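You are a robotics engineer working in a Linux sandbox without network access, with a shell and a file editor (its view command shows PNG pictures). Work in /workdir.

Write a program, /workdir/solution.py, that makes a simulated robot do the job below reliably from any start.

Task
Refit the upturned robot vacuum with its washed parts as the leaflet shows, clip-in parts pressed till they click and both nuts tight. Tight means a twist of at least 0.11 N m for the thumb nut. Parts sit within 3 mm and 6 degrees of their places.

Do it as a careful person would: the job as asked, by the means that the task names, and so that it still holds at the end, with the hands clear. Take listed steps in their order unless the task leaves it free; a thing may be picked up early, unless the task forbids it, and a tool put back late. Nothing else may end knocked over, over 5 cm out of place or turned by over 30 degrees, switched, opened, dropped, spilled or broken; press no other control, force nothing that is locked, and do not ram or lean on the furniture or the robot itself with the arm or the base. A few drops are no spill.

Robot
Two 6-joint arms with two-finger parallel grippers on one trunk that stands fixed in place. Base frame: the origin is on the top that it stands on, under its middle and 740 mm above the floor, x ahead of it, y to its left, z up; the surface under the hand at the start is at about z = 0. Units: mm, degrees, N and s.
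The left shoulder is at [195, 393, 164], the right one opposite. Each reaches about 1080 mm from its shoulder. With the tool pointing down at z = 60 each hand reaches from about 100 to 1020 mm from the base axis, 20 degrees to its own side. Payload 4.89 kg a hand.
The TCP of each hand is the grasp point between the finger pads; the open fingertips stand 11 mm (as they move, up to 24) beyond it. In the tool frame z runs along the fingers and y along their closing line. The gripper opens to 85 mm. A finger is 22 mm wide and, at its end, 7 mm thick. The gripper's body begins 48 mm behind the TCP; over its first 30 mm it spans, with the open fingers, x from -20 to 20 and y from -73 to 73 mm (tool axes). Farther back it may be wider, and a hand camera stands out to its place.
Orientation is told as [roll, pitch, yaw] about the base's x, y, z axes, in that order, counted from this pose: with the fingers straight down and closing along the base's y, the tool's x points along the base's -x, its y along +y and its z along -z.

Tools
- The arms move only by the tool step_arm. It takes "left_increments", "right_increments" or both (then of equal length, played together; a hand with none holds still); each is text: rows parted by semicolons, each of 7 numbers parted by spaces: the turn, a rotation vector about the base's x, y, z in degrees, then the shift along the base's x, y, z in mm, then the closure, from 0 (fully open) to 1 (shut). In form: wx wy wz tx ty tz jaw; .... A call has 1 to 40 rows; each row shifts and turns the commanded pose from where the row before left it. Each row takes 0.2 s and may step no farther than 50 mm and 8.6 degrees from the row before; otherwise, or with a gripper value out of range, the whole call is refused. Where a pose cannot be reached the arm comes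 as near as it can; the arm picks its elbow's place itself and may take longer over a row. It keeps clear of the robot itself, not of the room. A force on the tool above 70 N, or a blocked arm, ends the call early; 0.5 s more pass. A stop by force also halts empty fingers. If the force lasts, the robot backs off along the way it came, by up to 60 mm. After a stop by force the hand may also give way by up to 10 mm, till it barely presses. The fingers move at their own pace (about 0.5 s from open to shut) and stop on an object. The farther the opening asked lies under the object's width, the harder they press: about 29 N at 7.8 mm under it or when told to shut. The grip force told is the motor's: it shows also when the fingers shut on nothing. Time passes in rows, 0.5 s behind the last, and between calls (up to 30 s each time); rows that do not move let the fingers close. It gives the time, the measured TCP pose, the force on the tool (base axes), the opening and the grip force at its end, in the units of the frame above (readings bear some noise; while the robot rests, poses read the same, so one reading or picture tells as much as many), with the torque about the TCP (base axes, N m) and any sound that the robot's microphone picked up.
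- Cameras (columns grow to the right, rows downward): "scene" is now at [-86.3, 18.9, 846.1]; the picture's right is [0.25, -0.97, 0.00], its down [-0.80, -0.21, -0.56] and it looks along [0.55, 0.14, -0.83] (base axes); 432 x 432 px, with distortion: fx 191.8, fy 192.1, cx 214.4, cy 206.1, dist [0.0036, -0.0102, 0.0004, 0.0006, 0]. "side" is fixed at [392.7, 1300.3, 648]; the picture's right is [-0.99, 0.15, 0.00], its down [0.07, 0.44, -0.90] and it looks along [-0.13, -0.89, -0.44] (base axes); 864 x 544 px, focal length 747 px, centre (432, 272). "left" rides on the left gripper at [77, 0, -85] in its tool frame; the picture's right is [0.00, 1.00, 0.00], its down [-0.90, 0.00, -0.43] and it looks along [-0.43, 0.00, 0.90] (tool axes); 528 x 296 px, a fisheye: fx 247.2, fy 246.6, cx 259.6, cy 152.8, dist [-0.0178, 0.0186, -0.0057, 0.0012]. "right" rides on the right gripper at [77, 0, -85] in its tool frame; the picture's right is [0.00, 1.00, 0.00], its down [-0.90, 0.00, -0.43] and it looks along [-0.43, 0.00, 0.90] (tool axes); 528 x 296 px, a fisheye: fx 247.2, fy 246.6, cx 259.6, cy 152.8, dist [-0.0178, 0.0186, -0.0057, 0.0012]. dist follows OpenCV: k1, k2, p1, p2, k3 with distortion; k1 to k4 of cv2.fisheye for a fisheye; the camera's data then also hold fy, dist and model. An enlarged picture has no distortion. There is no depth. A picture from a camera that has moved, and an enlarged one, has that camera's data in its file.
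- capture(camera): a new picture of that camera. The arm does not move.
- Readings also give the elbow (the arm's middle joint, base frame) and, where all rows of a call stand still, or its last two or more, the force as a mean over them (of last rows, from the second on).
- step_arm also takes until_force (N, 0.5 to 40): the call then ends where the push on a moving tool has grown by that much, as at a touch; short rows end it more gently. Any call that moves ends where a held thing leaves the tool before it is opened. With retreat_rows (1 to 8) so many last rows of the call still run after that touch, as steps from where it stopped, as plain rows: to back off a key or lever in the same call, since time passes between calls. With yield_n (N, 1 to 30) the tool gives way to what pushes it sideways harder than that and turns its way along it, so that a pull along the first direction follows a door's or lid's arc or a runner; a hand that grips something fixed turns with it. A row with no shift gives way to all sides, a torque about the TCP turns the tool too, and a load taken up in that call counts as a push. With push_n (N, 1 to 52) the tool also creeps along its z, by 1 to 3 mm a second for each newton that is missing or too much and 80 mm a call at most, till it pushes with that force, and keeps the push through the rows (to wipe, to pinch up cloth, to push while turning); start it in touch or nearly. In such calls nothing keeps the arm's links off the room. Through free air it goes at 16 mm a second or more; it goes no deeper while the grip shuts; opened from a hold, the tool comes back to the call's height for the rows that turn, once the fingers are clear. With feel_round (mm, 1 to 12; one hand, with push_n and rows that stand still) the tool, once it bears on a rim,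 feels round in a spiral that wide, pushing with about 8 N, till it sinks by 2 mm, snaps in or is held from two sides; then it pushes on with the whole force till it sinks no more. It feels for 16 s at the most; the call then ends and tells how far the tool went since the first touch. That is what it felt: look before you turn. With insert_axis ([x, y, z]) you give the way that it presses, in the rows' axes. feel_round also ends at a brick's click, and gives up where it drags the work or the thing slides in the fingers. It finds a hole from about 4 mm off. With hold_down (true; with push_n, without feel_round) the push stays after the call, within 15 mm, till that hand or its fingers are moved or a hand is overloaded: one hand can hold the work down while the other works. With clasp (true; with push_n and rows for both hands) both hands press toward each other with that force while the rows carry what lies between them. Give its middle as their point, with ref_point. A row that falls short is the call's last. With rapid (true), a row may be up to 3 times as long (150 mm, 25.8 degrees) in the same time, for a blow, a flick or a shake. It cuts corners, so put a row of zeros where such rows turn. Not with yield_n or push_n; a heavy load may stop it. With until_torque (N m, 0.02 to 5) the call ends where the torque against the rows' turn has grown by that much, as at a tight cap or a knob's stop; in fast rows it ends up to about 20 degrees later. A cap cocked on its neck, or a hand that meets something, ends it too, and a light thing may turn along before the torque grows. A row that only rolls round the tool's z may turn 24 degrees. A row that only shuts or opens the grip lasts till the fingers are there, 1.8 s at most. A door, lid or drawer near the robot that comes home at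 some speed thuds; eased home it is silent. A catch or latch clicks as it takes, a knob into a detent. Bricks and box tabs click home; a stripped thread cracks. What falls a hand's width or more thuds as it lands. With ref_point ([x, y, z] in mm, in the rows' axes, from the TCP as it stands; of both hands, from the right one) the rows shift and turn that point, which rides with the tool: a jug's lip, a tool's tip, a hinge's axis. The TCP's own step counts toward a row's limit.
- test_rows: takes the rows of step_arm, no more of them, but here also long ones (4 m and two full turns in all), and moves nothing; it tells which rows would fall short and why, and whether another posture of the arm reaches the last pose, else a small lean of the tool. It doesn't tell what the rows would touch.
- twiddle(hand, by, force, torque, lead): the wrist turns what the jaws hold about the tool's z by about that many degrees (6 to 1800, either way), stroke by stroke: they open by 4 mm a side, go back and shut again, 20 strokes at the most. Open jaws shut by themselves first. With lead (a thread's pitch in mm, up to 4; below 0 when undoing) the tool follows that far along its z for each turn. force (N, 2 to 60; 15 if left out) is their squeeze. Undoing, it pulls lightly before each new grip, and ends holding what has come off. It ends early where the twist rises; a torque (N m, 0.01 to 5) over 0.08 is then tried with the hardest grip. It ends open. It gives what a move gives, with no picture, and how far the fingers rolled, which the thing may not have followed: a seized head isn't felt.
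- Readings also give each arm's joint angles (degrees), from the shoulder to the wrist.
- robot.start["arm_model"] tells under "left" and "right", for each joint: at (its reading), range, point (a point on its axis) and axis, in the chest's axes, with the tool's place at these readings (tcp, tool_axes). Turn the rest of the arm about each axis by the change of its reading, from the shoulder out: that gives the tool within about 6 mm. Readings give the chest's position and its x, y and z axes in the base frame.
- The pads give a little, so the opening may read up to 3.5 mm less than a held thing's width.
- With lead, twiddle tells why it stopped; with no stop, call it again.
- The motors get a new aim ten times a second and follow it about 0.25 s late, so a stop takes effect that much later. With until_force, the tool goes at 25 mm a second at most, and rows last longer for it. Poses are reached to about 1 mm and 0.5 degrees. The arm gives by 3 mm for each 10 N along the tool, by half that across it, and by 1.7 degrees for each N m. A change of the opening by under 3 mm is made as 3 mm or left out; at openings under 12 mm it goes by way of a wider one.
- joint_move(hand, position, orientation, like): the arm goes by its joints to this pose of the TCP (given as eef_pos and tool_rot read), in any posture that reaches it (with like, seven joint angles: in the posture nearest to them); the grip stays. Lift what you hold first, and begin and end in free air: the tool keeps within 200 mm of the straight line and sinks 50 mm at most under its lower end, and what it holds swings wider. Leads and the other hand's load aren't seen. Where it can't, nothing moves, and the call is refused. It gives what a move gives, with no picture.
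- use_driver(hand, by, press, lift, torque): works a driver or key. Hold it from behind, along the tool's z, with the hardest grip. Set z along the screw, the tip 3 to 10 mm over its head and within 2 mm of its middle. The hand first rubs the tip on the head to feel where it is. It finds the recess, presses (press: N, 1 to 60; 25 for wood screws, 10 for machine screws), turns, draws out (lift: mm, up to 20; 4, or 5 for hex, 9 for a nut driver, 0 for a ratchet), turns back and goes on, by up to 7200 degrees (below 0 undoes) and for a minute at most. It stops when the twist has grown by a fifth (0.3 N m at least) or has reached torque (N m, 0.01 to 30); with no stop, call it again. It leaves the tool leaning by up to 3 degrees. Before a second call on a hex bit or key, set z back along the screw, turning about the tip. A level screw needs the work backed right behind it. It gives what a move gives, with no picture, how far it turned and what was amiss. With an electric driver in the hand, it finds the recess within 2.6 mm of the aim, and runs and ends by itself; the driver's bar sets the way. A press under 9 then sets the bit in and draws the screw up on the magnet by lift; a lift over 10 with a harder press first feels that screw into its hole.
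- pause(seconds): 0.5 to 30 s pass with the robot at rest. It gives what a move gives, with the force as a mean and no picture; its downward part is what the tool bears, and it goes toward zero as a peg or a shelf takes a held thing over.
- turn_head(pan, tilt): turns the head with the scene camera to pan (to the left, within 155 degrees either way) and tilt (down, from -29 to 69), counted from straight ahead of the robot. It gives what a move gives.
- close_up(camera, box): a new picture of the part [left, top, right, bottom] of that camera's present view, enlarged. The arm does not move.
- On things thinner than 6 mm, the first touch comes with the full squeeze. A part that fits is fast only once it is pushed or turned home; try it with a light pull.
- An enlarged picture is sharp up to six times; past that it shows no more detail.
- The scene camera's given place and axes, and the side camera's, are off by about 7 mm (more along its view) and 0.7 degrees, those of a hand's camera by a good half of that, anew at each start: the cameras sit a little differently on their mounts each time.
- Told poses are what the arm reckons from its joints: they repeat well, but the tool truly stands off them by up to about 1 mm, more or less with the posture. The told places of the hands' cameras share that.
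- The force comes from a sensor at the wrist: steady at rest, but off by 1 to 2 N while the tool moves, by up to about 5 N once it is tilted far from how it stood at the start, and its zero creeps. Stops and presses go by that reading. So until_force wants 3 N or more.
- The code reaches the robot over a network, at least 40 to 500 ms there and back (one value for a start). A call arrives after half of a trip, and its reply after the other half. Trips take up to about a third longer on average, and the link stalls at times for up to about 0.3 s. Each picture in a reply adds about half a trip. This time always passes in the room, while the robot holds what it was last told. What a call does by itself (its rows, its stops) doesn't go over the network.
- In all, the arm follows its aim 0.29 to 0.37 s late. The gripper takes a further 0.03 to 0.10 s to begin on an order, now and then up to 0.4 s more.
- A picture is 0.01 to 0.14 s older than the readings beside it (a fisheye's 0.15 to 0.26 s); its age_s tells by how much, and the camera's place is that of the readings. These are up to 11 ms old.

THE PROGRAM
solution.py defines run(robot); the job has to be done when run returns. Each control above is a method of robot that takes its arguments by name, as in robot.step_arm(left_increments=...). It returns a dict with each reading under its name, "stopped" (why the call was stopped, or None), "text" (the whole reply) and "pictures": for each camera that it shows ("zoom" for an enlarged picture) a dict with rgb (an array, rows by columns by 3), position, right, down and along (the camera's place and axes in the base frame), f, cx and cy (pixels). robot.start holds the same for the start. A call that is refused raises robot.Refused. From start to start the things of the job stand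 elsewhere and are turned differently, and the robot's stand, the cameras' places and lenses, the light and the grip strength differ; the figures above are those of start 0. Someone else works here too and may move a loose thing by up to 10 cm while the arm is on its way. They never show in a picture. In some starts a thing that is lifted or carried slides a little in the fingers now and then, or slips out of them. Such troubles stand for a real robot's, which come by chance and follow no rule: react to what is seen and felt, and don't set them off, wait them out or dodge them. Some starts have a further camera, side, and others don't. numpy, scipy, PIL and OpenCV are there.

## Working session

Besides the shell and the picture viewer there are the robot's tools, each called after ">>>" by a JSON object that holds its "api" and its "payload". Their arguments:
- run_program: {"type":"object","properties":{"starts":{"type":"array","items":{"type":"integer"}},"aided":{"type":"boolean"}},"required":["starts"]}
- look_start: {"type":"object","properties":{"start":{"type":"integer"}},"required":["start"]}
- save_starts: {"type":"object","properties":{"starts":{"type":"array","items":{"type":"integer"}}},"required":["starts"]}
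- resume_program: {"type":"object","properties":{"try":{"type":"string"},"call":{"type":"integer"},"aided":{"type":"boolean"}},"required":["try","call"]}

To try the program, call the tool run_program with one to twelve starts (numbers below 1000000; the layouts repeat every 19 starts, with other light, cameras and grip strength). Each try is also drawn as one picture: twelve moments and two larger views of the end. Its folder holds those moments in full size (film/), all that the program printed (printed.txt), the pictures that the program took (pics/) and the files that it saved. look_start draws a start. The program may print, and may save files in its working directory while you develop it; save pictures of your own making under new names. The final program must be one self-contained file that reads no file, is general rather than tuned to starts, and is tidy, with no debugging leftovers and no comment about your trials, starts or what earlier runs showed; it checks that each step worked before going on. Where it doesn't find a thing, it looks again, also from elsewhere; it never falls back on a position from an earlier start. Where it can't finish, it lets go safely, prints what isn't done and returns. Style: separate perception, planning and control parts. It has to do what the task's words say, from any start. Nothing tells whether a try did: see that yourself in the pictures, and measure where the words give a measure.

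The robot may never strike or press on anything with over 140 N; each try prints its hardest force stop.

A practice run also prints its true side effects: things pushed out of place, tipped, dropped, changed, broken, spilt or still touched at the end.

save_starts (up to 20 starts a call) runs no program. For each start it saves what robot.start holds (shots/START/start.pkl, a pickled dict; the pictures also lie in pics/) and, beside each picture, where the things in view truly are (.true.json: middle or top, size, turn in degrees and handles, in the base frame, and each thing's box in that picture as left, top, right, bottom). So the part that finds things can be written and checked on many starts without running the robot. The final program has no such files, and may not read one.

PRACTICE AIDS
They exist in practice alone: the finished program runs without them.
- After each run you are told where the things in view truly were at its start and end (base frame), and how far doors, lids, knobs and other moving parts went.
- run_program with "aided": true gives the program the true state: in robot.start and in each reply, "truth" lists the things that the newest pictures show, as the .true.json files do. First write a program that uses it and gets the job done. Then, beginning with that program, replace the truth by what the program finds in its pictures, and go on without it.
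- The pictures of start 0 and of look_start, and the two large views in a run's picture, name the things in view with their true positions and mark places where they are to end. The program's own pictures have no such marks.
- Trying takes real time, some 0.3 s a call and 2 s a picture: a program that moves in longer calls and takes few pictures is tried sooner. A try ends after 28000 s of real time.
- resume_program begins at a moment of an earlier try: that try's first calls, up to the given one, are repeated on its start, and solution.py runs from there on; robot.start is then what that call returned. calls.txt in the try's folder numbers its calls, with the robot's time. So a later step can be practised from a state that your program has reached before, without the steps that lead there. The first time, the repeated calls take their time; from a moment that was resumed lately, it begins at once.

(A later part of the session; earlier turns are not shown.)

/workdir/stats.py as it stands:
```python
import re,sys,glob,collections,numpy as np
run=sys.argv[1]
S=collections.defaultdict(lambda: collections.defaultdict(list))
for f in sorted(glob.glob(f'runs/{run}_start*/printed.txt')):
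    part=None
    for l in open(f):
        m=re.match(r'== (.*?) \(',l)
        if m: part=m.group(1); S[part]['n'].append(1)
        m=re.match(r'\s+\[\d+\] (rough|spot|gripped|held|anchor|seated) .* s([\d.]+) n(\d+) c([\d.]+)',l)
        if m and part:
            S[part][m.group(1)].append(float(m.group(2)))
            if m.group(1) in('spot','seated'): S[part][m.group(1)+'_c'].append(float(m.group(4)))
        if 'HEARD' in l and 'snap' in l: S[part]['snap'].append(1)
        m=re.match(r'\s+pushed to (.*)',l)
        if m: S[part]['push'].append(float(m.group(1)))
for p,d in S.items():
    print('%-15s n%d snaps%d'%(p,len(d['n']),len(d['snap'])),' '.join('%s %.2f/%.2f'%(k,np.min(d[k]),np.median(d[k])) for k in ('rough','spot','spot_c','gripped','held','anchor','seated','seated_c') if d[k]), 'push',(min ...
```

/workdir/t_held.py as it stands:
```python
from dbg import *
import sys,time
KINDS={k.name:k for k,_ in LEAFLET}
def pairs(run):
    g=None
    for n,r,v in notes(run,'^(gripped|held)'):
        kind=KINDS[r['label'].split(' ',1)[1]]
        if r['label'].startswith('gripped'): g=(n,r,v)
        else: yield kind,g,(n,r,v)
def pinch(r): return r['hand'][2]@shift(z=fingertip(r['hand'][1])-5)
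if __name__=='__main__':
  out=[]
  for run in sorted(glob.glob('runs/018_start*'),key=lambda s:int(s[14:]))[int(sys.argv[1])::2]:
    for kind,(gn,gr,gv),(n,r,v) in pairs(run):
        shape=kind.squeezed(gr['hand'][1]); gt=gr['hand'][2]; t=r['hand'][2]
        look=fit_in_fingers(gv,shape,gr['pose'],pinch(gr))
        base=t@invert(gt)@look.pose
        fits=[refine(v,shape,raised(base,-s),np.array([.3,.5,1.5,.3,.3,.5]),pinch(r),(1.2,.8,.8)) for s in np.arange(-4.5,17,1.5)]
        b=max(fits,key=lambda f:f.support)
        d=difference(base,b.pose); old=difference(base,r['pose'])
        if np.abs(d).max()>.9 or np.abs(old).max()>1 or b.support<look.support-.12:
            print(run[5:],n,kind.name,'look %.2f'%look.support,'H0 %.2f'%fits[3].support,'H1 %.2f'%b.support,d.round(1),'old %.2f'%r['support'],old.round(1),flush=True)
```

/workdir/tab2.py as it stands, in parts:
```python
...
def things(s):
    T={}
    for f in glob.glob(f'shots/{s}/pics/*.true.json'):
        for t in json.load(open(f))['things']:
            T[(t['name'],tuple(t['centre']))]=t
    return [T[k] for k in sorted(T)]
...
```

View /tmp/a.png

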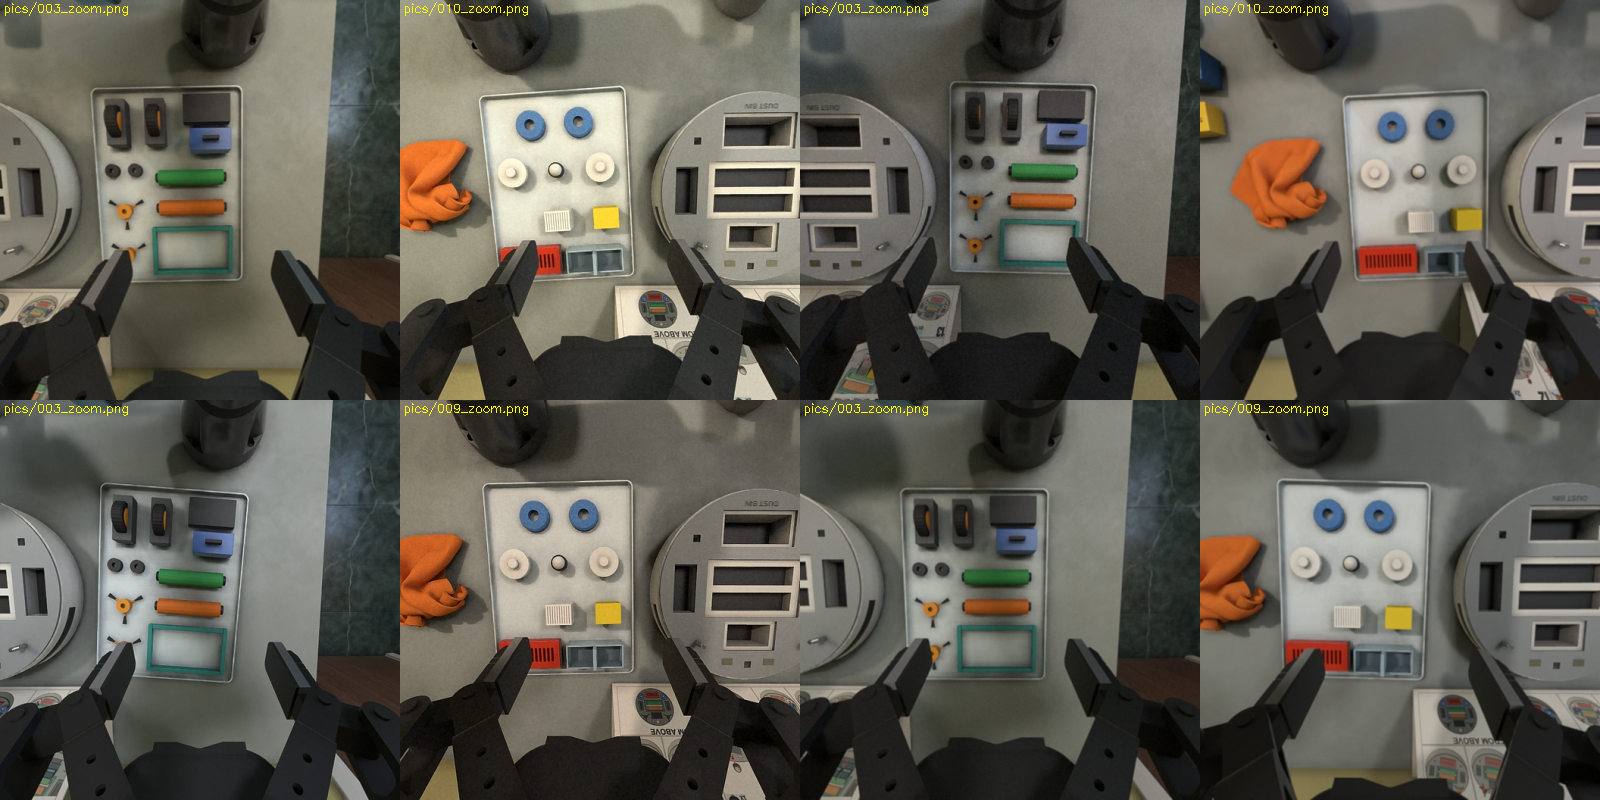

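```bash
cd /workdir && head -c 700 shots/0/pics/000_side.true.json; echo; cat tab2.py
```

```text
{"time_s": 0.0, "things": [{"name": "robot vacuum", "centre": [360.0, 100.0, 46.0], "size": [310.0, 310.0, 92.0], "yaw": -90.0, "tilt": 0, "foot_top_z": [0.0, 92.0], "box": [258, 225, 428, 334]}, {"name": "battery pack", "centre": [282.0, 527.0, 28.0], "size": [70.0, 36.0, 48.0], "yaw": -99.0, "tilt": 0, "foot_top_z": [4.0, 53.0], "box": [412, 398, 441, 453]}, {"name": "orange roller", "centre": [392.0, 474.0, 18.0], "size": [128.0, 28.0, 28.0], "yaw": -99.0, "tilt": 0, "foot_top_z": [4.0, 32.0], "box": [325, 378, 355, 448]}, {"name": "green roller", "centre": [337.0, 483.0, 18.0], "size": [128.0, 28.0, 28.0], "yaw": -99.0, "tilt": 0, "foot_top_z": [4.0, 32.0], "box": [367, 378, 394, 448]}, 
import json,glob,pickle,numpy as np
def things(s):
    T={}
    for f in glob.glob(f'shots/{s}/pics/*.true.json'):
        for t in json.load(open(f))['things']:
            T[(t['name'],tuple(t['centre']))]=t
    return [T[k] for k in sorted(T)]
if __name__=='__main__':
  for s in range(19):
    st=pickle.load(open(f'shots/{s}/start.pkl','rb'))
    o=''
    for t in things(s):
        if t['name'] in('battery cover','battery pack','drive module'):
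            c=np.array(t['centre'][:2]); o+=' %s(%d,%d) L%3d R%3d |'%(t['name'][-5:],*c,np.linalg.norm(c-[60,420]),np.linalg.norm(c-[60,-420]))
    print(s,o, st['arm_model']['left']['point'][0],len(things(s)))
```

```bash
cd /workdir && cat > t_zone.py <<'E'
from tab2 import *
import collections
R=collections.defaultdict(list)
for s in range(19):
    T=things(s)
    v=[t for t in T if t['name']=='robot vacuum'][0]; vm=np.array(v['centre'])
    print(s,vm,v['yaw'],end=' | ')
    for t in T: R[t['name']].append(np.r_[np.array(t['centre'])-vm,t['centre'],t['yaw']])
print()
for n,a in R.items():
    a=np.array(a); print('%-16s n%2d'%(n,len(a)),'rel',a.min(0)[:2],a.max(0)[:2],'abs',a.min(0)[3:5],a.max(0)[3:5],'yaw',a.min(0)[6],a.max(0)[6])
E
python3 t_zone.py; grep -h "SETBACK\|FAILED\|SLID\|MISSED\|STOPPED\|NOT GRIPPED" runs/018_start*/printed.txt | sed 's/#[0-9]*//' | cut -c1-150 | sort | uniq -c | sort -rn | head -70
```

```text
0 [360. 100.  46.] -90.0 | 1 [360. 100.  46.] -90.0 | 2 [360. 150.  46.] -90.0 | 3 [360.   0.  46.] -90.0 | 4 [310.  50.  46.] -90.0 | 5 [360. 100.  46.] -90.0 | 6 [360.   0.  46.] -90.0 | 7 [360. 100.  46.] -90.0 | 8 [360.   0.  46.] -90.0 | 9 [360.   0.  46.] -90.0 | 10 [334.   1.  46.] -89.0 | 11 [360. 150.  46.] -90.0 | 12 [360. 100.  46.] -90.0 | 13 [351.   3.  46.] -90.0 | 14 [360.   0.  46.] -90.0 | 15 [360.  50.  46.] -90.0 | 16 [360.   0.  46.] -90.0 | 17 [355.  -3.  46.] -90.0 | 18 [306. 150.  46.] -90.0 | 
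battery cover    n19 rel [-164.  380.] [-110.  431.] abs [180. 383.] [230. 533.] yaw -99.0 -84.0
battery pack     n19 rel [-107.  385.] [-52. 427.] abs [238. 389.] [288. 540.] yaw -99.0 -84.0
castor           n19 rel [ -50. -339.] [   1. -310.] abs [ 275. -336.] [ 335. -172.] yaw -95.0 -86.0
drive module     n38 rel [-136.  224.] [-82. 338.] abs [205. 227.] [255. 444.] yaw -99.0 -84.0
dust cup         n19 rel [ 116. -287.] [ 171. -250.] abs [ 441. -287.] [ 505. -101.] yaw -95.0 -86.0
foam filter      n19 rel [  35. -256.] [  91. -225.] abs [ 359. -255.] [425. -81.] yaw -95.0 -86.0
green roller     n19 rel [-42. 350.] [ 10. 383.] abs [300. 355.] [350. 508.] yaw -99.0 -84.0
mop pad          n38 rel [-140. -385.] [ -86. -265.] abs [ 185. -382.] [ 248. -133.] yaw -95.0 -86.0
orange roller    n19 rel [ 13. 350.] [ 65. 374.] abs [355. 356.] [405. 510.] yaw -99.0 -84.0
pleated filter   n19 rel [  40. -341.] [  91. -310.] abs [ 364. -340.] [ 425. -166.] yaw -95.0 -86.0
robot vacuum     n19 rel [0. 0.] [0. 0.] abs [306.  -3.] [360. 150.] yaw -90.0 -89.0
roller guard     n19 rel [ 95. 348.] [148. 381.] abs [438. 353.] [488. 514.] yaw -99.0 -84.0
side brush       n38 rel [ 24. 223.] [165. 258.] abs [368. 227.] [503. 390.] yaw -99.0 -84.0
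     24   STOPPED  the twist at the wrist rose to the torque asked for
      5   SETBACK in secure : the dust lid does not click
      3   STOPPED  stopped in row 3 (left hand): the held thing left the tool; the commanded pose is now the measured one
      3   STOPPED  stopped in row 2 (right hand): the held thing left the tool; the commanded pose is now the measured one
      2 FAILED dust lid Traceback (most recent call last):
      2   STOPPED  stopped in row 6 (right hand): the held thing left the tool; the commanded pose is now the measured one
      2   STOPPED  stopped in row 5 (right hand): the held thing left the tool; the commanded pose is now the measured one
      2   SETBACK in recover : the right arm did not get there: out of reach
      1 FAILED pleated filter line 1269, in take
      1 FAILED pleated filter Traceback (most recent call last):
      1 FAILED mop disc 1534, in run
      1   [9] MISSED battery cover [436.9 -69.    4.1   3.3] tilt 0.0 s0.64 n45 c0.42
      1   [99] MISSED pleated filter [600.6 183.    4.2  -0.2] tilt 0.0 s0.60 n48 c0.69
      1   [96] MISSED pleated filter [208.2 368.3   4.3   3.1] tilt 0.0 s0.39 n31 c0.67
      1   [94] MISSED pleated filter [576.3 209.5   4.2   0.2] tilt 0.0 s0.57 n25 c0.83
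      1   [92] MISSED pleated filter [596.8 186.1   4.6  91.5] tilt 0.0 s0.59 n47 c0.76
      1   [90] MISSED pleated filter [ 230.8 -338.3    4.5   88.3] tilt 0.0 s0.56 n30 c0.57
      1   [88] MISSED pleated filter [600.8 183.2   4.3   0. ] tilt 0.0 s0.63 n50 c0.72
      1   [86] MISSED pleated filter [546.6 267.2   3.9 161.2] tilt 0.0 s0.58 n46 c0.79
      1   [85] MISSED pleated filter [602.8 182.7   4.4  -0.1] tilt 0.0 s0.62 n49 c0.70
      1   [79] MISSED pleated filter [ 259.5 -294.6    4.3   88.5] tilt 0.0 s0.42 n34 c0.61
      1   [77] MISSED pleated filter [329.4 -93.6   4.2  -1.6] tilt 0.0 s0.49 n39 c0.77
      1   [73] MISSED pleated filter [328.8 -93.7   4.2  -1. ] tilt 0.0 s0.54 n43 c0.77
      1   [69] MISSED pleated filter [329.1 -93.6   4.3  -1.9] tilt 0.0 s0.55 n44 c0.77
      1   [48] MISSED dust cup [436.4 -99.7   4.6   3.4] tilt 0.0 s0.61 n83 c0.63
      1   [40] MISSED drive module [600.4   7.2   4.4  87.7] tilt 0.0 s0.67 n69 c0.39
      1   [10] MISSED battery cover [ 488.7 -138.5    4.4   90.1] tilt 0.0 s0.63 n49 c0.36
      1   [103] MISSED pleated filter [208.4 368.6   4.3   2.6] tilt 0.0 s0.40 n32 c0.68
      1   STOPPED  stopped in row 5 (right hand): the force on the tool passed its limit at 109 N (the readings are from after the stop); the commanded pose i
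      1   STOPPED  stopped in row 3 (right hand): the held thing left the tool; the commanded pose is now the measured one
      1   STOPPED  stopped in row 2 (right hand): the force on the tool passed its limit at 78 N (the readings are from after the stop); the commanded pose is
      1   STOPPED  stopped in row 2 (right hand): the force on the tool passed its limit at 77 N (the readings are from after the stop); the commanded pose is
      1   STOPPED  stopped in row 13 (right hand): the held thing left the tool; the commanded pose is now the measured one
      1   SETBACK in take : the right arm did not get there: stopped in row 5 (right hand): the force on the tool passed its limit at 109 N (the readings are 
      1   SETBACK in take : the pleated filter could not be gripped
      1   SETBACK in take : the foam filter slipped in the fingers
      1   SETBACK in survey : the right arm did not get there: out of reach
      1   SETBACK in secure : the roller guard is not in its seat
      1   SETBACK in put_in : the pleated filter does not go in
      1   SETBACK in put_in : the foam filter does not go in
      1   SETBACK in lower : the right arm did not get there: out of reach
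      1   SETBACK in line_up : the pleated filter slipped in the fingers
      1   SETBACK in line_up : the dust lid does not show in the fingers
      1   SETBACK in line_up : the dust cup slipped in the fingers
      1   SETBACK in line_up : the drive module slipped in the fingers
      1   SETBACK in feel : the pleated filter slipped in the fingers
      1   GRIP FAILED  [-0.7 -0.  71.6  0.1 -0.3  0.1] [0.4, 0.6, -0.1] 28.1
      1   GRIP FAILED  [-0.2  0.1 72.1 -0.2 -0.2 -0.2] [-0.6, -0.5, 0.9] 28.0
      1   GRIP FAILED  [-0.1 -0.1 71.5 -0.   0.3  0.1] [-0.2, -0.8, -0.4] 58.0
      1   GRIP FAILED  [-0.   0.2 72.   0.2  0.2  0.3] [0.2, 0.3, 0.2] 34.8
      1   GRIP FAILED  [ 0.5 -0.4 71.8  0.1  0.1 -0. ] [0.4, -0.2, 0.1] 34.9
      1   GRIP FAILED  [ 0.4  0.1 72.3 -0.1 -0.  -0. ] [0.1, 0.6, -0.7] 28.3
      1   GRIP FAILED  [ 0.3  0.5 71.9  0.   0.  -0. ] [0.3, -0.6, -0.8] 35.2
      1   GRIP FAILED  [ 0.1  0.3 72.2  0.2  0.2  0.3] [0.4, 0.0, 0.2] 34.8
      1   GRIP FAILED  [ 0.   0.1 72.1  0.  -0.1 -0. ] [0.1, 0.5, -0.8] 28.0
      1    slide [1.17 0.31 0.52 0.   0.25 0.11] width 27.6 SLID
      1    slide [0.35 0.33 4.39 0.06 2.37 0.09] width 53.9 SLID
      1    slide [-6.97  0.03 -9.85  0.03 38.93  0.03] width 54.3 SLID
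      1    slide [-3.84 -0.11  2.64  0.07 -1.71 -0.02] width 6.0 SLID
      1    slide [-20.3    0.37  10.55   0.02 -24.43  -0.17] width 53.9 SLID
      1    slide [-2.77  0.42  2.58 -0.12 -3.64  0.13] width 47.9 SLID
      1    slide [-2.27  0.16  6.62 -0.04  0.94  0.12] width 28.4 SLID
      1    slide [-15.76  -0.13  12.43  -0.   -34.24   0.09] width 54.0 SLID
      1    slide [-15.06   0.32  11.77  -0.02 -30.79   0.42] width 54.0 SLID
      1    slide [-1.8   0.4   6.75 -0.46 -1.05  0.  ] width 6.0 SLID
      1    slide [-1.66  0.08  4.95  0.18  2.4   0.25] width 28.4 SLID
      1    slide [-1.39 -0.5   3.54  0.08 -1.32 -0.01] width 48.0 SLID
      1    slide [-1.39 -0.01  5.39  0.13  2.79  0.18] width 28.4 SLID
      1    slide [-1.09 -0.3   0.24  0.01 -1.56  0.05] width 35.9 SLID
      1    slide [-1.06 -0.25  0.32  0.03  0.61 -0.01] width 48.0 SLID
```

```bash
cd /workdir && for s in 2 18; do echo "--- $s"; grep -A16 "== pleated" runs/018_start$s/printed.txt | cut -c1-190; done; python3 stats.py 018
```

```text
--- 2
== pleated filter (-94, -26, 27) #276 t=638
  [55] rough pleated filter [ 418.1 -186.1    3.8   -2.2] tilt 0.1 s0.93 n83 c0.87
  [56] spot pleated filter [ 417.7 -186.5    4.4   -2.4] tilt 0.0 s1.00 n80 c0.81
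  grip by right yaw 88 lean 0
  [57] gripped pleated filter [ 418.3 -186.8    4.7   -2.7] tilt 0.4 s0.98 n59 c0.56
   width 36.1 grip 29.2 vs expected [-0.16 -0.87 -0.33  0.02 -0.02 -0.18] loose [-0.19 -0.17 -0.88  0.17 -0.74  0.28] s0.98
  [58] held pleated filter [265.8 142.1 117.8  -0.5] tilt 2.1 s0.81 n46 c0.64
   slide [ 1.08  0.4   0.89 -0.08  2.51  0.42] width 36.1 SLID
  [59] anchor [360.6 149.8   0.3  -0. ] tilt 0.0 s0.89 n281 c0.80
    feel 6 True #294 [ 0.4 -0.2  5.1 -0.3  0.1  0. ] [0.8, -0.4, 1.2] 36.1
  lower -> False
  [60] held pleated filter [ 267.4  103.6  116.9 -179.9] tilt 0.4 s0.71 n41 c0.76
   slide [ 1.09  1.33  2.33 -0.37  2.95  0.32] width 36.1 SLID
  [61] anchor [360.8 150.    0.2  -0. ] tilt 0.0 s0.92 n246 c0.80
    feel 6 True #303 [ 0.2 -0.5  4.   0.5 -0.   0.4] [-0.1, -1.6, 2.1] 36.1
  lower -> False
  [62] held pleated filter [ 267.1  103.5  117.8 -179.9] tilt 0.7 s0.71 n41 c0.76
--- 18
== pleated filter (-94, -26, 27) #332 t=578
  [60] rough pleated filter [ 364.4 -185.7    4.3   -1.5] tilt 0.1 s0.97 n78 c0.88
  [61] spot pleated filter [ 364.3 -185.7    4.3   -1.5] tilt 0.0 s0.96 n77 c0.81
  grip by right yaw 89 lean 0
  [62] gripped pleated filter [ 363.9 -185.7    4.6   -1.5] tilt 0.1 s0.99 n48 c0.54
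   width 36.0 grip 30.7 vs expected [ 0.06  0.   -0.33  0.01  0.   -0.33] loose [ 0.07 -0.02 -0.75  0.08 -0.21 -0.16] s1.00
  [63] held pleated filter [211.4 144.6 117.5  -0.6] tilt 2.3 s0.85 n40 c0.46
   slide [ 0.59  0.06  0.63 -0.03  2.37  0.2 ] width 36.0 SLID
  [64] anchor [305.5 150.4   0.6  -0.4] tilt 0.0 s0.91 n265 c0.80
    feel 6 True #348 [ 0.4  0.4  3.9 -0.2  0.1 -0.4] [0.1, 0.4, 1.1] 36.0
  lower -> False
  STOPPED #352 stopped in row 5 (right hand): the held thing left the tool; the commanded pose is now the measured one
  SETBACK in line_up #352: the pleated filter slipped in the fingers
  [65] trouble [0. 0. 0. 0.] tilt 0.0 s0.00 n0 c1.00
  [-] rough pleated filter nothing
  survey left #355
  [67] rough pleated filter [547.5 329.4   4.3   2. ] tilt 0.0 s0.45 n31 c0.76
battery pack    n12 snaps0 rough 0.78/0.90 spot 0.93/0.98 spot_c 0.41/0.52 gripped 0.97/0.99 held 0.92/1.00 anchor 0.95/0.97 seated 0.77/0.91 seated_c 0.17/0.41 push (-0.4, 0.6)
battery cover   n12 snaps12 rough 0.59/0.85 spot 0.72/0.99 spot_c 0.50/0.76 gripped 0.96/1.00 held 0.94/1.00 anchor 0.92/0.97 seated 0.76/0.90 seated_c 0.43/0.61 push 
green roller    n12 snaps0 rough 0.55/0.74 spot 0.93/0.94 spot_c 0.74/0.81 gripped 0.88/0.95 held 0.91/0.93 anchor 0.93/0.97 seated 0.73/0.99 seated_c 0.85/0.89 push (-0.4, 0.7)
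orange roller   n12 snaps0 rough 0.57/0.81 spot 0.93/0.96 spot_c 0.70/0.73 gripped 0.93/0.94 held 0.89/0.93 anchor 0.88/0.96 seated 0.73/0.99 seated_c 0.85/0.87 push (-0.4, 0.7)
roller guard    n12 snaps12 rough 0.51/0.85 spot 0.87/0.93 spot_c 0.78/0.83 gripped 0.83/0.91 held 0.85/0.91 anchor 0.85/0.91 seated 0.89/0.98 seated_c 0.50/0.62 push (-2.0, 2.9)
drive module    n24 snaps24 rough 0.60/0.80 spot 0.71/0.86 spot_c 0.51/0.73 gripped 0.78/0.88 held 0.70/0.86 anchor 0.82/0.89 seated 0.53/0.67 seated_c 0.42/0.55 push 
dust cup        n12 snaps0 rough 0.30/0.55 spot 0.93/0.96 spot_c 0.38/0.56 gripped 0.81/0.95 held 0.86/0.96 anchor 0.88/0.92 seated 0.95/0.96 seated_c 0.83/0.89 push (-0.7, -0.0)
pleated filter  n12 snaps0 rough 0.43/0.58 spot 0.65/0.97 spot_c 0.45/0.68 gripped 0.95/0.98 held 0.67/0.83 anchor 0.88/0.91 seated 0.70/1.00 seated_c 0.75/0.82 push (0.8, 1.4)
foam filter     n12 snaps0 rough 0.87/0.97 spot 0.99/1.00 spot_c 0.73/0.88 gripped 0.93/1.00 held 0.64/0.98 anchor 0.75/0.90 seated 0.75/0.98 seated_c 0.13/0.74 push 
dust lid        n12 snaps10 rough 0.72/0.80 spot 0.92/0.98 spot_c 0.66/0.71 gripped 0.85/0.94 held 0.50/0.94 anchor 0.66/0.86 seated 0.93/0.98 seated_c 0.49/0.56 push (-13.4, 16.6)
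castor          n12 snaps12 rough 0.77/0.94 spot 0.94/0.97 spot_c 0.30/0.56 gripped 0.92/0.95 held 0.91/0.97 anchor 0.85/0.89 seated 0.98/0.99 seated_c 0.51/0.60 push 
side brush      n24 snaps0 rough 0.45/0.91 spot 0.90/0.99 spot_c 0.36/0.48 gripped 0.84/0.96 held 0.86/0.93 anchor 0.83/0.88 seated 0.88/0.95 seated_c 0.49/0.68 push 
thumb nut       n24 snaps0 rough 0.57/0.77 spot 0.84/0.93 spot_c 0.39/0.54 gripped 0.88/0.94 held 0.88/0.95 anchor 0.82/0.89 seated 0.92/0.97 seated_c 0.53/0.62 push (-1.1, -0.0)
mop disc        n23 snaps22 rough 0.71/0.87 spot 0.81/0.90 spot_c 0.58/0.82 gripped 0.86/0.91 held 0.87/0.96 anchor 0.59/0.90 seated 0.94/0.98 seated_c 0.53/0.71 push 
mop pad         n22 snaps0 rough 0.57/0.70 spot 0.78/0.85 spot_c 0.63/0.71 gripped 0.74/0.79 held 0.73/0.78 anchor 0.19/0.90 seated 0.61/0.81 seated_c 0.30/0.48 push (0.4, 1.8)
```

```bash
cd /workdir && (python3 t_held.py 0 > /tmp/h0.txt & python3 t_held.py 1 > /tmp/h1.txt; wait); cat /tmp/h0.txt /tmp/h1.txt | awk '{print}' | cut -c1-170
```

```text
018_start2 5 battery pack look 1.00 H0 1.00 H1 1.00 [-0.6 -0.   2.  -0.2  0.   0.1] old 1.00 [-0.8  0.3  0.5  0.5  0.3  0.1]
018_start2 11 battery cover look 0.98 H0 0.94 H1 0.95 [ 0.1  0.  -2.5 -0.   0.   0. ] old 0.94 [ 0.5 -0.  -0.4  0.3 -0.1  0. ]
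018_start2 13 battery cover look 0.98 H0 0.69 H1 1.00 [ 0.4 -0.  -3.8  0.1 -0.   0.1] old 1.00 [ 0.5  0.4 -3.8  1.3 -0.1  0. ]
018_start2 19 green roller look 0.95 H0 0.95 H1 0.96 [ 0.1  0.1  2.  -0.1  0.   0. ] old 0.96 [0.2 0.1 1.2 0.2 0.  0. ]
018_start2 25 orange roller look 0.94 H0 0.96 H1 0.96 [ 0.3  0.4 -1.   0.1 -0.  -0.1] old 0.95 [ 0.4  0.6  0.3  0.2  0.  -0. ]
018_start2 58 pleated filter look 0.98 H0 0.74 H1 1.00 [-0.6  0.4 -4.5  0.2  0.1 -0.1] old 0.81 [-0.4 -1.1 -0.9 -2.5  0.1 -0.4]
018_start2 60 pleated filter look 0.98 H0 0.70 H1 0.98 [ 1.3 -0.4 -4.9 -0.2 -0.2 -0.3] old 0.71 [ 1.3  1.  -2.4  3.  -0.4 -0.3]
018_start2 62 pleated filter look 0.98 H0 0.69 H1 0.93 [ 1.2 -0.3 -5.2 -0.2 -0.1 -0.3] old 0.71 [ 1.4  1.2 -2.5  3.  -0.4 -0.3]
018_start2 64 pleated filter look 0.98 H0 0.74 H1 0.96 [ 1.  -0.2 -5.5 -0.2 -0.1 -0.2] old 0.71 [ 0.9  1.4 -2.9  3.1 -0.2 -0.2]
018_start2 66 pleated filter look 0.98 H0 0.74 H1 0.97 [ 0.8 -0.1 -5.2 -0.1 -0.1 -0.2] old 0.72 [ 0.8  1.5 -2.9  3.3 -0.2 -0.3]
018_start2 68 pleated filter look 0.98 H0 0.74 H1 0.89 [ 1.2 -0.2 -5.4 -0.1 -0.2 -0.3] old 0.69 [ 1.2  1.4 -2.9  3.1 -0.3 -0.4]
018_start2 71 pleated filter look 0.98 H0 0.73 H1 0.93 [ 1.3 -0.3 -5.1 -0.2 -0.1 -0.3] old 0.73 [ 1.4  1.1 -2.6  3.1 -0.4 -0.3]
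018_start2 73 pleated filter look 0.98 H0 0.74 H1 0.98 [ 1.  -0.1 -5.2 -0.1 -0.1 -0.2] old 0.75 [ 1.1  1.4 -2.9  3.4 -0.4 -0.3]
018_start2 75 pleated filter look 0.98 H0 0.72 H1 0.94 [ 1.2 -0.2 -5.1 -0.1 -0.2 -0.3] old 0.67 [ 1.2  1.2 -2.7  3.3 -0.4 -0.4]
018_start2 77 pleated filter look 0.98 H0 0.72 H1 0.96 [ 1.2 -0.2 -5.2 -0.1 -0.1 -0.3] old 0.72 [ 1.2  1.4 -2.7  3.2 -0.3 -0.4]
018_start2 79 pleated filter look 0.98 H0 0.74 H1 0.97 [ 1.  -0.3 -5.3 -0.1 -0.1 -0.2] old 0.73 [ 1.   1.4 -3.2  3.7 -0.2 -0.3]
018_start2 119 dust lid look 0.89 H0 0.94 H1 0.98 [-0.2 -0.1 -1.1 -0.1  0.  -0.1] old 0.97 [-0.3 -0.3 -0.3 -0.3  0.1 -0.3]
018_start2 121 dust lid look 0.89 H0 0.18 H1 0.19 [ 0.   0.   4.4  0.  -0.   0. ] old 0.56 [ -0.2  20.3 -10.5  24.4  -0.1   0.3]
018_start2 123 dust lid look 0.89 H0 0.17 H1 0.38 [  0.2   1.2 -13.   -0.   -0.   -0.1] old 0.59 [ -0.2  -6.9  -1.5 -43.2  -0.1  -0.3]
018_start2 125 dust lid look 0.89 H0 0.18 H1 0.33 [ 0.1  0.8  5.7  0.1 -0.  -0. ] old 0.78 [-0.1  1.6 12.  38.9  0.2  0.2]
018_start2 181 mop pad look 0.77 H0 0.39 H1 0.41 [ 0.4 -0.  -6.7  0.   0.   0. ] old 0.96 [ 0.4  2.1  1.6 25.9  0.2  0.1]
018_start2 184 mop pad look 0.77 H0 0.35 H1 0.44 [ 0.3 -0.1  4.5 -0.   0.  -0. ] old 0.98 [ -0.3  -1.6   0.3 -24.9   7.3   0.1]
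018_start5 5 battery pack look 1.00 H0 0.79 H1 1.00 [-0.2 -0.6 -7.   0.1  0.1 -0.1] old 1.00 [-0.4 -0.  -7.   1.1  0.4 -0.1]
018_start5 52 dust cup look 0.99 H0 0.55 H1 1.00 [-0.  -0.6 -3.9 -0.1  0.   0. ] old 0.92 [-0.1 -0.6 -3.9 -0.   0.2 -0. ]
018_start5 58 pleated filter look 0.98 H0 0.90 H1 0.92 [-0.   0.2 -1.1  0.1 -0.1 -0. ] old 0.96 [ 0.1  0.1 -0.2  0.6 -0.4 -0.1]
018_start5 64 foam filter look 1.00 H0 0.80 H1 0.82 [-0.3 -0.2 -1.3 -0.  -0.   0.1] old 0.82 [ 0.2 -2.3 -6.6  0.9 -0.  -0.1]
018_start5 66 foam filter look 1.00 H0 0.72 H1 0.78 [-0.5 -0.   1.9  0.  -0.   0.1] old 0.82 [ 0.  -1.5 -5.4  2.8  0.1 -0.2]
018_start5 68 foam filter look 1.00 H0 0.70 H1 0.74 [-0.4 -0.1  1.9 -0.  -0.   0.1] old 0.86 [-0.3 -0.5 -2.9  2.4  0.3 -0.1]
018_start5 70 foam filter look 1.00 H0 0.68 H1 0.76 [-0.3 -0.2 -1.3 -0.1 -0.   0.1] old 0.98 [ 0.1 -1.9 -4.9  2.4  0.2 -0.2]
018_start5 72 foam filter look 1.00 H0 0.72 H1 0.72 [-0.5 -0.1  0.  -0.   0.1  0.1] old 0.88 [-0.5 -0.6 -1.8  2.1  0.3 -0.1]
018_start5 74 foam filter look 1.00 H0 0.71 H1 0.73 [-0.5 -0.1  2.6  0.   0.   0.1] old 0.86 [-0.6 -0.9 -1.3  1.7  0.4 -0.1]
018_start5 77 foam filter look 1.00 H0 0.77 H1 0.81 [-0.4  0.1  2.7  0.1  0.   0.1] old 0.88 [-0.2 -0.7 -0.   1.   0.2 -0.1]
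018_start5 79 foam filter look 1.00 H0 0.86 H1 0.89 [-0.5  0.1  1.6  0.1  0.1  0.1] old 0.87 [-0.5  0.   0.5  0.7  0.3 -0. ]
018_start5 85 dust lid look 0.95 H0 0.88 H1 0.88 [-0.3 -0.5 -0.4 -0.   0.  -0. ] old 0.94 [-0.2 -1.  -1.  -1.9  0.1 -0.3]
018_start5 91 castor look 0.92 H0 0.95 H1 0.96 [ 0.  -0.2  0.  -0.   0.   0. ] old 0.95 [-0.8 -0.2  0.3 -0.1  1.5  0. ]
018_start7 17 green roller look 0.93 H0 0.92 H1 0.93 [ 0.1 -0.3 -1.2 -0.2 -0.   0.1] old 0.92 [ 0.2 -0.5  0.3 -0.2  0.   0.1]
018_start7 31 roller guard look 0.88 H0 0.91 H1 0.91 [ 0.  -0.4 -0.7  0.   0.1 -0. ] old 0.91 [ 0.2 -0.5 -1.3 -0.4  0.2 -0.2]
018_start7 37 drive module look 0.87 H0 0.84 H1 0.85 [-0.   0.3  1.1 -0.   0.1 -0. ] old 0.84 [-0.   0.4 -0.3 -0.   0.  -0. ]
018_start9 5 battery pack look 0.98 H0 0.95 H1 1.00 [ 0.2 -0.5 -0.3 -0.  -0.1  0. ] old 0.98 [ 0.2 -1.  -0.1 -1.3 -0.1 -0. ]
018_start9 17 green roller look 0.95 H0 0.95 H1 0.95 [ 0.1 -0.2  3.   0.1  0.   0.1] old 0.95 [ 0.1 -0.2  3.3  0.3  0.   0.1]
018_start9 29 roller guard look 0.89 H0 0.88 H1 0.91 [ 0.   0.5 -1.  -0.1  0.1  0.1] old 0.91 [ 0.1  0.7 -1.3  0.1  0.1  0.2]
018_start9 35 drive module look 0.86 H0 0.87 H1 0.87 [-0.1  0.1  1.4 -0.   0.1  0.1] old 0.87 [-0.   0.1  0.  -0.  -0.1  0. ]
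018_start9 43 drive module look 0.84 H0 0.86 H1 0.87 [-0.3 -0.   1.9 -0.1  0.1  0.1] old 0.86 [-0.4 -0.1  1.1 -0.2 -0.2  0. ]
018_start9 55 pleated filter look 1.00 H0 0.86 H1 0.92 [-0.6  0.3 -1.1 -0.   0.1  0.1] old 0.94 [-0.6  0.4 -0.2 -0.5  0.1  0.1]
018_start11 5 battery pack look 1.00 H0 1.00 H1 1.00 [-0.  -0.   1.9 -0.2 -0.   0. ] old 1.00 [-0.1 -0.1  0.3 -0.3 -0.  -0.1]
018_start11 38 drive module look 0.87 H0 0.88 H1 0.88 [-0.2  0.  -1.6 -0.1 -0.   0.1] old 0.89 [-0.4 -0.  -0.7 -0.2  0.7  0.1]
018_start11 44 drive module look 0.79 H0 0.71 H1 0.73 [-0.2 -0.2  1.5  0.  -0.   0. ] old 0.70 [ 0.8 -0.2  0.1  0.  -1.4  0. ]
018_start11 72 dust lid look 1.00 H0 0.95 H1 0.99 [-0.3 -0.1  0.3  0.2  0.  -0.3] old 1.00 [-0.3  0.1  0.6  1.1  0.1 -0.3]
018_start13 11 battery cover look 1.00 H0 0.55 H1 0.97 [ 0.3 -0.5 -5.2 -0.   0.1 -0.3] old 1.00 [ 0.4 -1.1 -3.6 -3.6 -0.  -0.2]
018_start13 17 green roller look 0.95 H0 0.91 H1 0.93 [ 0.1  0.1  1.  -0.1  0.   0. ] old 0.91 [ 0.1  0.1  0.3 -0.   0.   0. ]
018_start13 23 orange roller look 0.95 H0 0.89 H1 0.90 [-0.1 -0.1 -1.   0.1  0.  -0. ] old 0.90 [-0.2  0.1  0.7 -0.1 -0.   0.1]
018_start13 37 drive module look 0.89 H0 0.46 H1 0.89 [-0.2 -0.2 -7.6 -0.1  0.2  0.1] old 0.84 [-0.7 -0.2 -6.8 -0.1  2.   0.3]
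018_start13 71 foam filter look 0.96 H0 0.86 H1 0.92 [ 0.4 -0.2 -0.7 -0.2 -0.  -0.1] old 1.00 [ 0.4 -0.6 -0.6 -1.  -0.  -0.1]
018_start13 77 dust lid look 0.92 H0 0.56 H1 1.00 [ 0.4  0.  -3.6  0.1  0.   0. ] old 0.96 [ 0.3  0.3 -4.4  2.4  0.1 -0.1]
018_start3 5 battery pack look 1.00 H0 0.99 H1 1.00 [ 0.   0.1 -0.5  0.1  0.   0.1] old 1.00 [-0.   0.7 -0.9  1.8  0.1  0. ]
018_start3 29 roller guard look 0.92 H0 0.55 H1 0.85 [  0.2  -0.1 -10.2  -0.4   0.2   0.1] old 0.88 [  0.5   0.3 -10.3  -0.6   0.5   0.5]
018_start3 35 drive module look 0.87 H0 0.90 H1 0.95 [ 0.   0.   2.   0.   0.  -0.1] old 0.89 [ 0.   0.1  0.2  0.   0.2 -0.1]
018_start3 55 pleated filter look 0.96 H0 0.97 H1 0.97 [ 0.4  0.3  0.5  0.1 -0.1  0. ] old 0.95 [ 0.3  1.1 -0.3  1.6 -0.  -0.1]
018_start3 61 foam filter look 1.00 H0 1.00 H1 1.00 [ 0.7 -0.1  1.6 -0.1 -0.   0.1] old 1.00 [ 0.7  0.2  0.3  0.1 -0.1  0.3]
018_start3 67 dust lid look 1.00 H0 0.49 H1 1.00 [ 0.4  0.2 -6.7  0.1  0.  -0.2] old 0.95 [ 0.4  0.  -8.3 -2.5  0.1 -0.2]
018_start6 5 battery pack look 0.99 H0 0.50 H1 1.00 [-0.3  0.1 -6.6  0.1  0.1  0.1] old 1.00 [-0.4  0.2 -6.6  0.3  0.2  0.2]
018_start6 29 roller guard look 0.91 H0 0.93 H1 0.95 [ 0.7  0.  -0.6 -0.  -0.1 -0.1] old 0.92 [ 0.8  0.3 -1.   0.2 -0.   0.1]
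018_start6 35 drive module look 0.88 H0 0.85 H1 0.86 [-0.   0.1 -1.2  0.1  0.1 -0.1] old 0.85 [-0.2  0.1 -0.8  0.1  0.2 -0.1]
018_start6 41 drive module look 0.88 H0 0.88 H1 0.91 [-0.   0.2  1.8  0.   0.  -0.1] old 0.88 [ 0.   0.3  0.2  0.1 -0.  -0. ]
018_start6 53 pleated filter look 0.99 H0 0.94 H1 0.95 [-0.7 -0.2 -1.1 -0.1  0.  -0.1] old 0.95 [-0.7 -0.6 -0.7 -0.6  0.  -0.2]
018_start6 65 dust lid look 1.00 H0 1.00 H1 1.00 [-0.2 -0.3  0.2 -0.2 -0.  -0.1] old 0.96 [-0.2 -0.6  0.7 -1.2  0.1 -0. ]
018_start8 5 battery pack look 0.99 H0 0.90 H1 0.99 [-0.1 -0.2 -4.2  0.  -0.  -0. ] old 0.92 [-0.2 -0.5 -4.4 -1.1  0.  -0. ]
018_start8 29 roller guard look 0.96 H0 0.94 H1 0.94 [-0.1  0.1 -1.  -0.1 -0.   0.1] old 0.94 [ 0.1  0.2 -1.4  0.3  0.1  0.3]
018_start8 48 drive module look 0.90 H0 0.89 H1 0.90 [-0.1 -0.   1.  -0.   0.1  0.1] old 0.90 [-0.2 -0.1  0.1 -0.  -0.1 -0. ]
018_start8 62 pleated filter look 0.95 H0 0.96 H1 0.96 [ 0.1  0.3  0.1 -0.   0.  -0.1] old 0.98 [ 0.   0.2  1.1 -0.8 -0.  -0.3]
018_start8 92 side brush look 0.97 H0 0.91 H1 0.91 [ 0.  -0.3  0.9  0.   0.  -0.1] old 0.90 [-0.  -0.3  1.   0.1  0.3 -0.2]
018_start10 17 green roller look 0.96 H0 0.92 H1 0.92 [-0.2 -0.2  2.3 -0.  -0.   0.1] old 0.93 [-0.2 -0.3  2.7 -0.5 -0.   0.1]
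018_start10 23 orange roller look 0.95 H0 0.90 H1 0.94 [ 0.  -0.2 -0.1  0.   0.  -0.1] old 0.90 [-0.2  0.   3.1 -0.5 -0.   0.1]
018_start10 56 pleated filter look 1.00 H0 0.99 H1 0.99 [-0.1 -0.2 -0.9 -0.1 -0.   0.1] old 0.99 [-0.2 -0.6 -0.7 -0.6  0.1  0.2]
018_start10 63 foam filter look 1.00 H0 0.58 H1 0.69 [ -0.1   0.3 -15.2   0.1  -0.1   0. ] old 0.64 [ 0.2 -0.6 -2.4  0.2 -0.1  0. ]
018_start12 15 battery cover look 1.00 H0 1.00 H1 1.00 [-0.4 -0.1  3.7 -0.  -0.  -0.1] old 1.00 [ 0.4 -0.3 -1.2 -0.7 -0.1  0.2]
018_start12 21 green roller look 0.89 H0 0.95 H1 0.96 [ 0.3  0.3  2.7 -0.   0.  -0.1] old 0.97 [ 0.3  0.4  3.  -0.2 -0.  -0.1]
018_start12 27 orange roller look 0.92 H0 0.71 H1 0.74 [-0.3  0.1  0.2  0.  -0.  -0.1] old 0.92 [-0.3 -1.2 -0.5 -0.2 -0.  -0.1]
018_start12 67 foam filter look 1.00 H0 1.00 H1 1.00 [-0.1  0.4 -1.   0.2  0.  -0.1] old 0.98 [-0.1  0.8 -1.9  0.1 -0.1 -0. ]
018_start12 73 dust lid look 0.93 H0 0.63 H1 0.75 [-0.5 -0.4 -4.8  0.   0.  -0.1] old 0.89 [ 0.4 -1.4 -0.8 -1.2 -0.1 -0.1]
018_start18 5 battery pack look 1.00 H0 0.79 H1 0.94 [ 0.   0.8 -6.2  0.1  0.   0. ] old 1.00 [ 0.1  2.  -4.2  1.7 -0.1  0.1]
018_start18 23 orange roller look 0.95 H0 0.93 H1 0.95 [-0.2 -0.1 -0.4 -0.1  0.  -0.2] old 0.93 [-0.3 -0.3  1.2  0.2 -0.  -0. ]
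018_start18 41 drive module look 0.83 H0 0.77 H1 0.85 [-0.1  0.2  0.6 -0.  -0.  -0. ] old 0.80 [ 0.5  0.3 -0.1  0.1 -1.1 -0.1]
018_start18 43 drive module look 0.83 H0 0.78 H1 0.80 [ 0.3  0.4 -1.5  0.1  0.1 -0. ] old 0.80 [ 0.8  0.3  0.2  0.  -1.2  0. ]
018_start18 49 drive module look 0.89 H0 0.46 H1 0.90 [  0.2   0.7 -10.4  -0.    0.1  -0.1] old 0.89 [  0.1   0.7 -10.2  -0.2   0.5  -0.1]
018_start18 57 dust cup look 0.98 H0 0.62 H1 1.00 [-0.1 -0.1 -3.1 -0.   0.1 -0.1] old 0.86 [ 0.1  0.6 -1.9  0.7 -0.8 -0. ]
018_start18 63 pleated filter look 1.00 H0 0.97 H1 0.99 [-0.   0.3 -3.2  0.2  0.1 -0.2] old 0.85 [-0.1 -0.6 -0.6 -2.4  0.1 -0.2]
018_start18 100 foam filter look 0.98 H0 1.00 H1 1.00 [-0.3  0.1  1.2 -0.1  0.  -0.1] old 1.00 [-0.3  0.4 -0.5  0.1 -0.  -0.1]
018_start18 106 dust lid look 1.00 H0 0.90 H1 0.93 [ 0.1 -0.   0.3 -0.   0.  -0.2] old 0.92 [ 0.  -0.1 -1.  -0.7  0.1  0.1]
018_start18 108 dust lid look 1.00 H0 0.21 H1 0.29 [  0.   -0.  -15.9   0.    0.   -0. ] old 0.57 [  0.2  15.9 -12.3  34.2  -0.1  -0. ]
018_start18 110 dust lid look 1.00 H0 0.29 H1 0.51 [ -0.1  -0.9 -14.3   0.1  -0.   -0.1] old 0.50 [ -0.4   5.8 -18.2  30.8  -0.3  -0.5]
018_start18 112 dust lid look 1.00 H0 0.22 H1 0.37 [ -0.1   0.6 -12.7  -0.    0.   -0. ] old 0.97 [ 0.1 -2.2  8.6  6.4 -0.2  0.4]
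```

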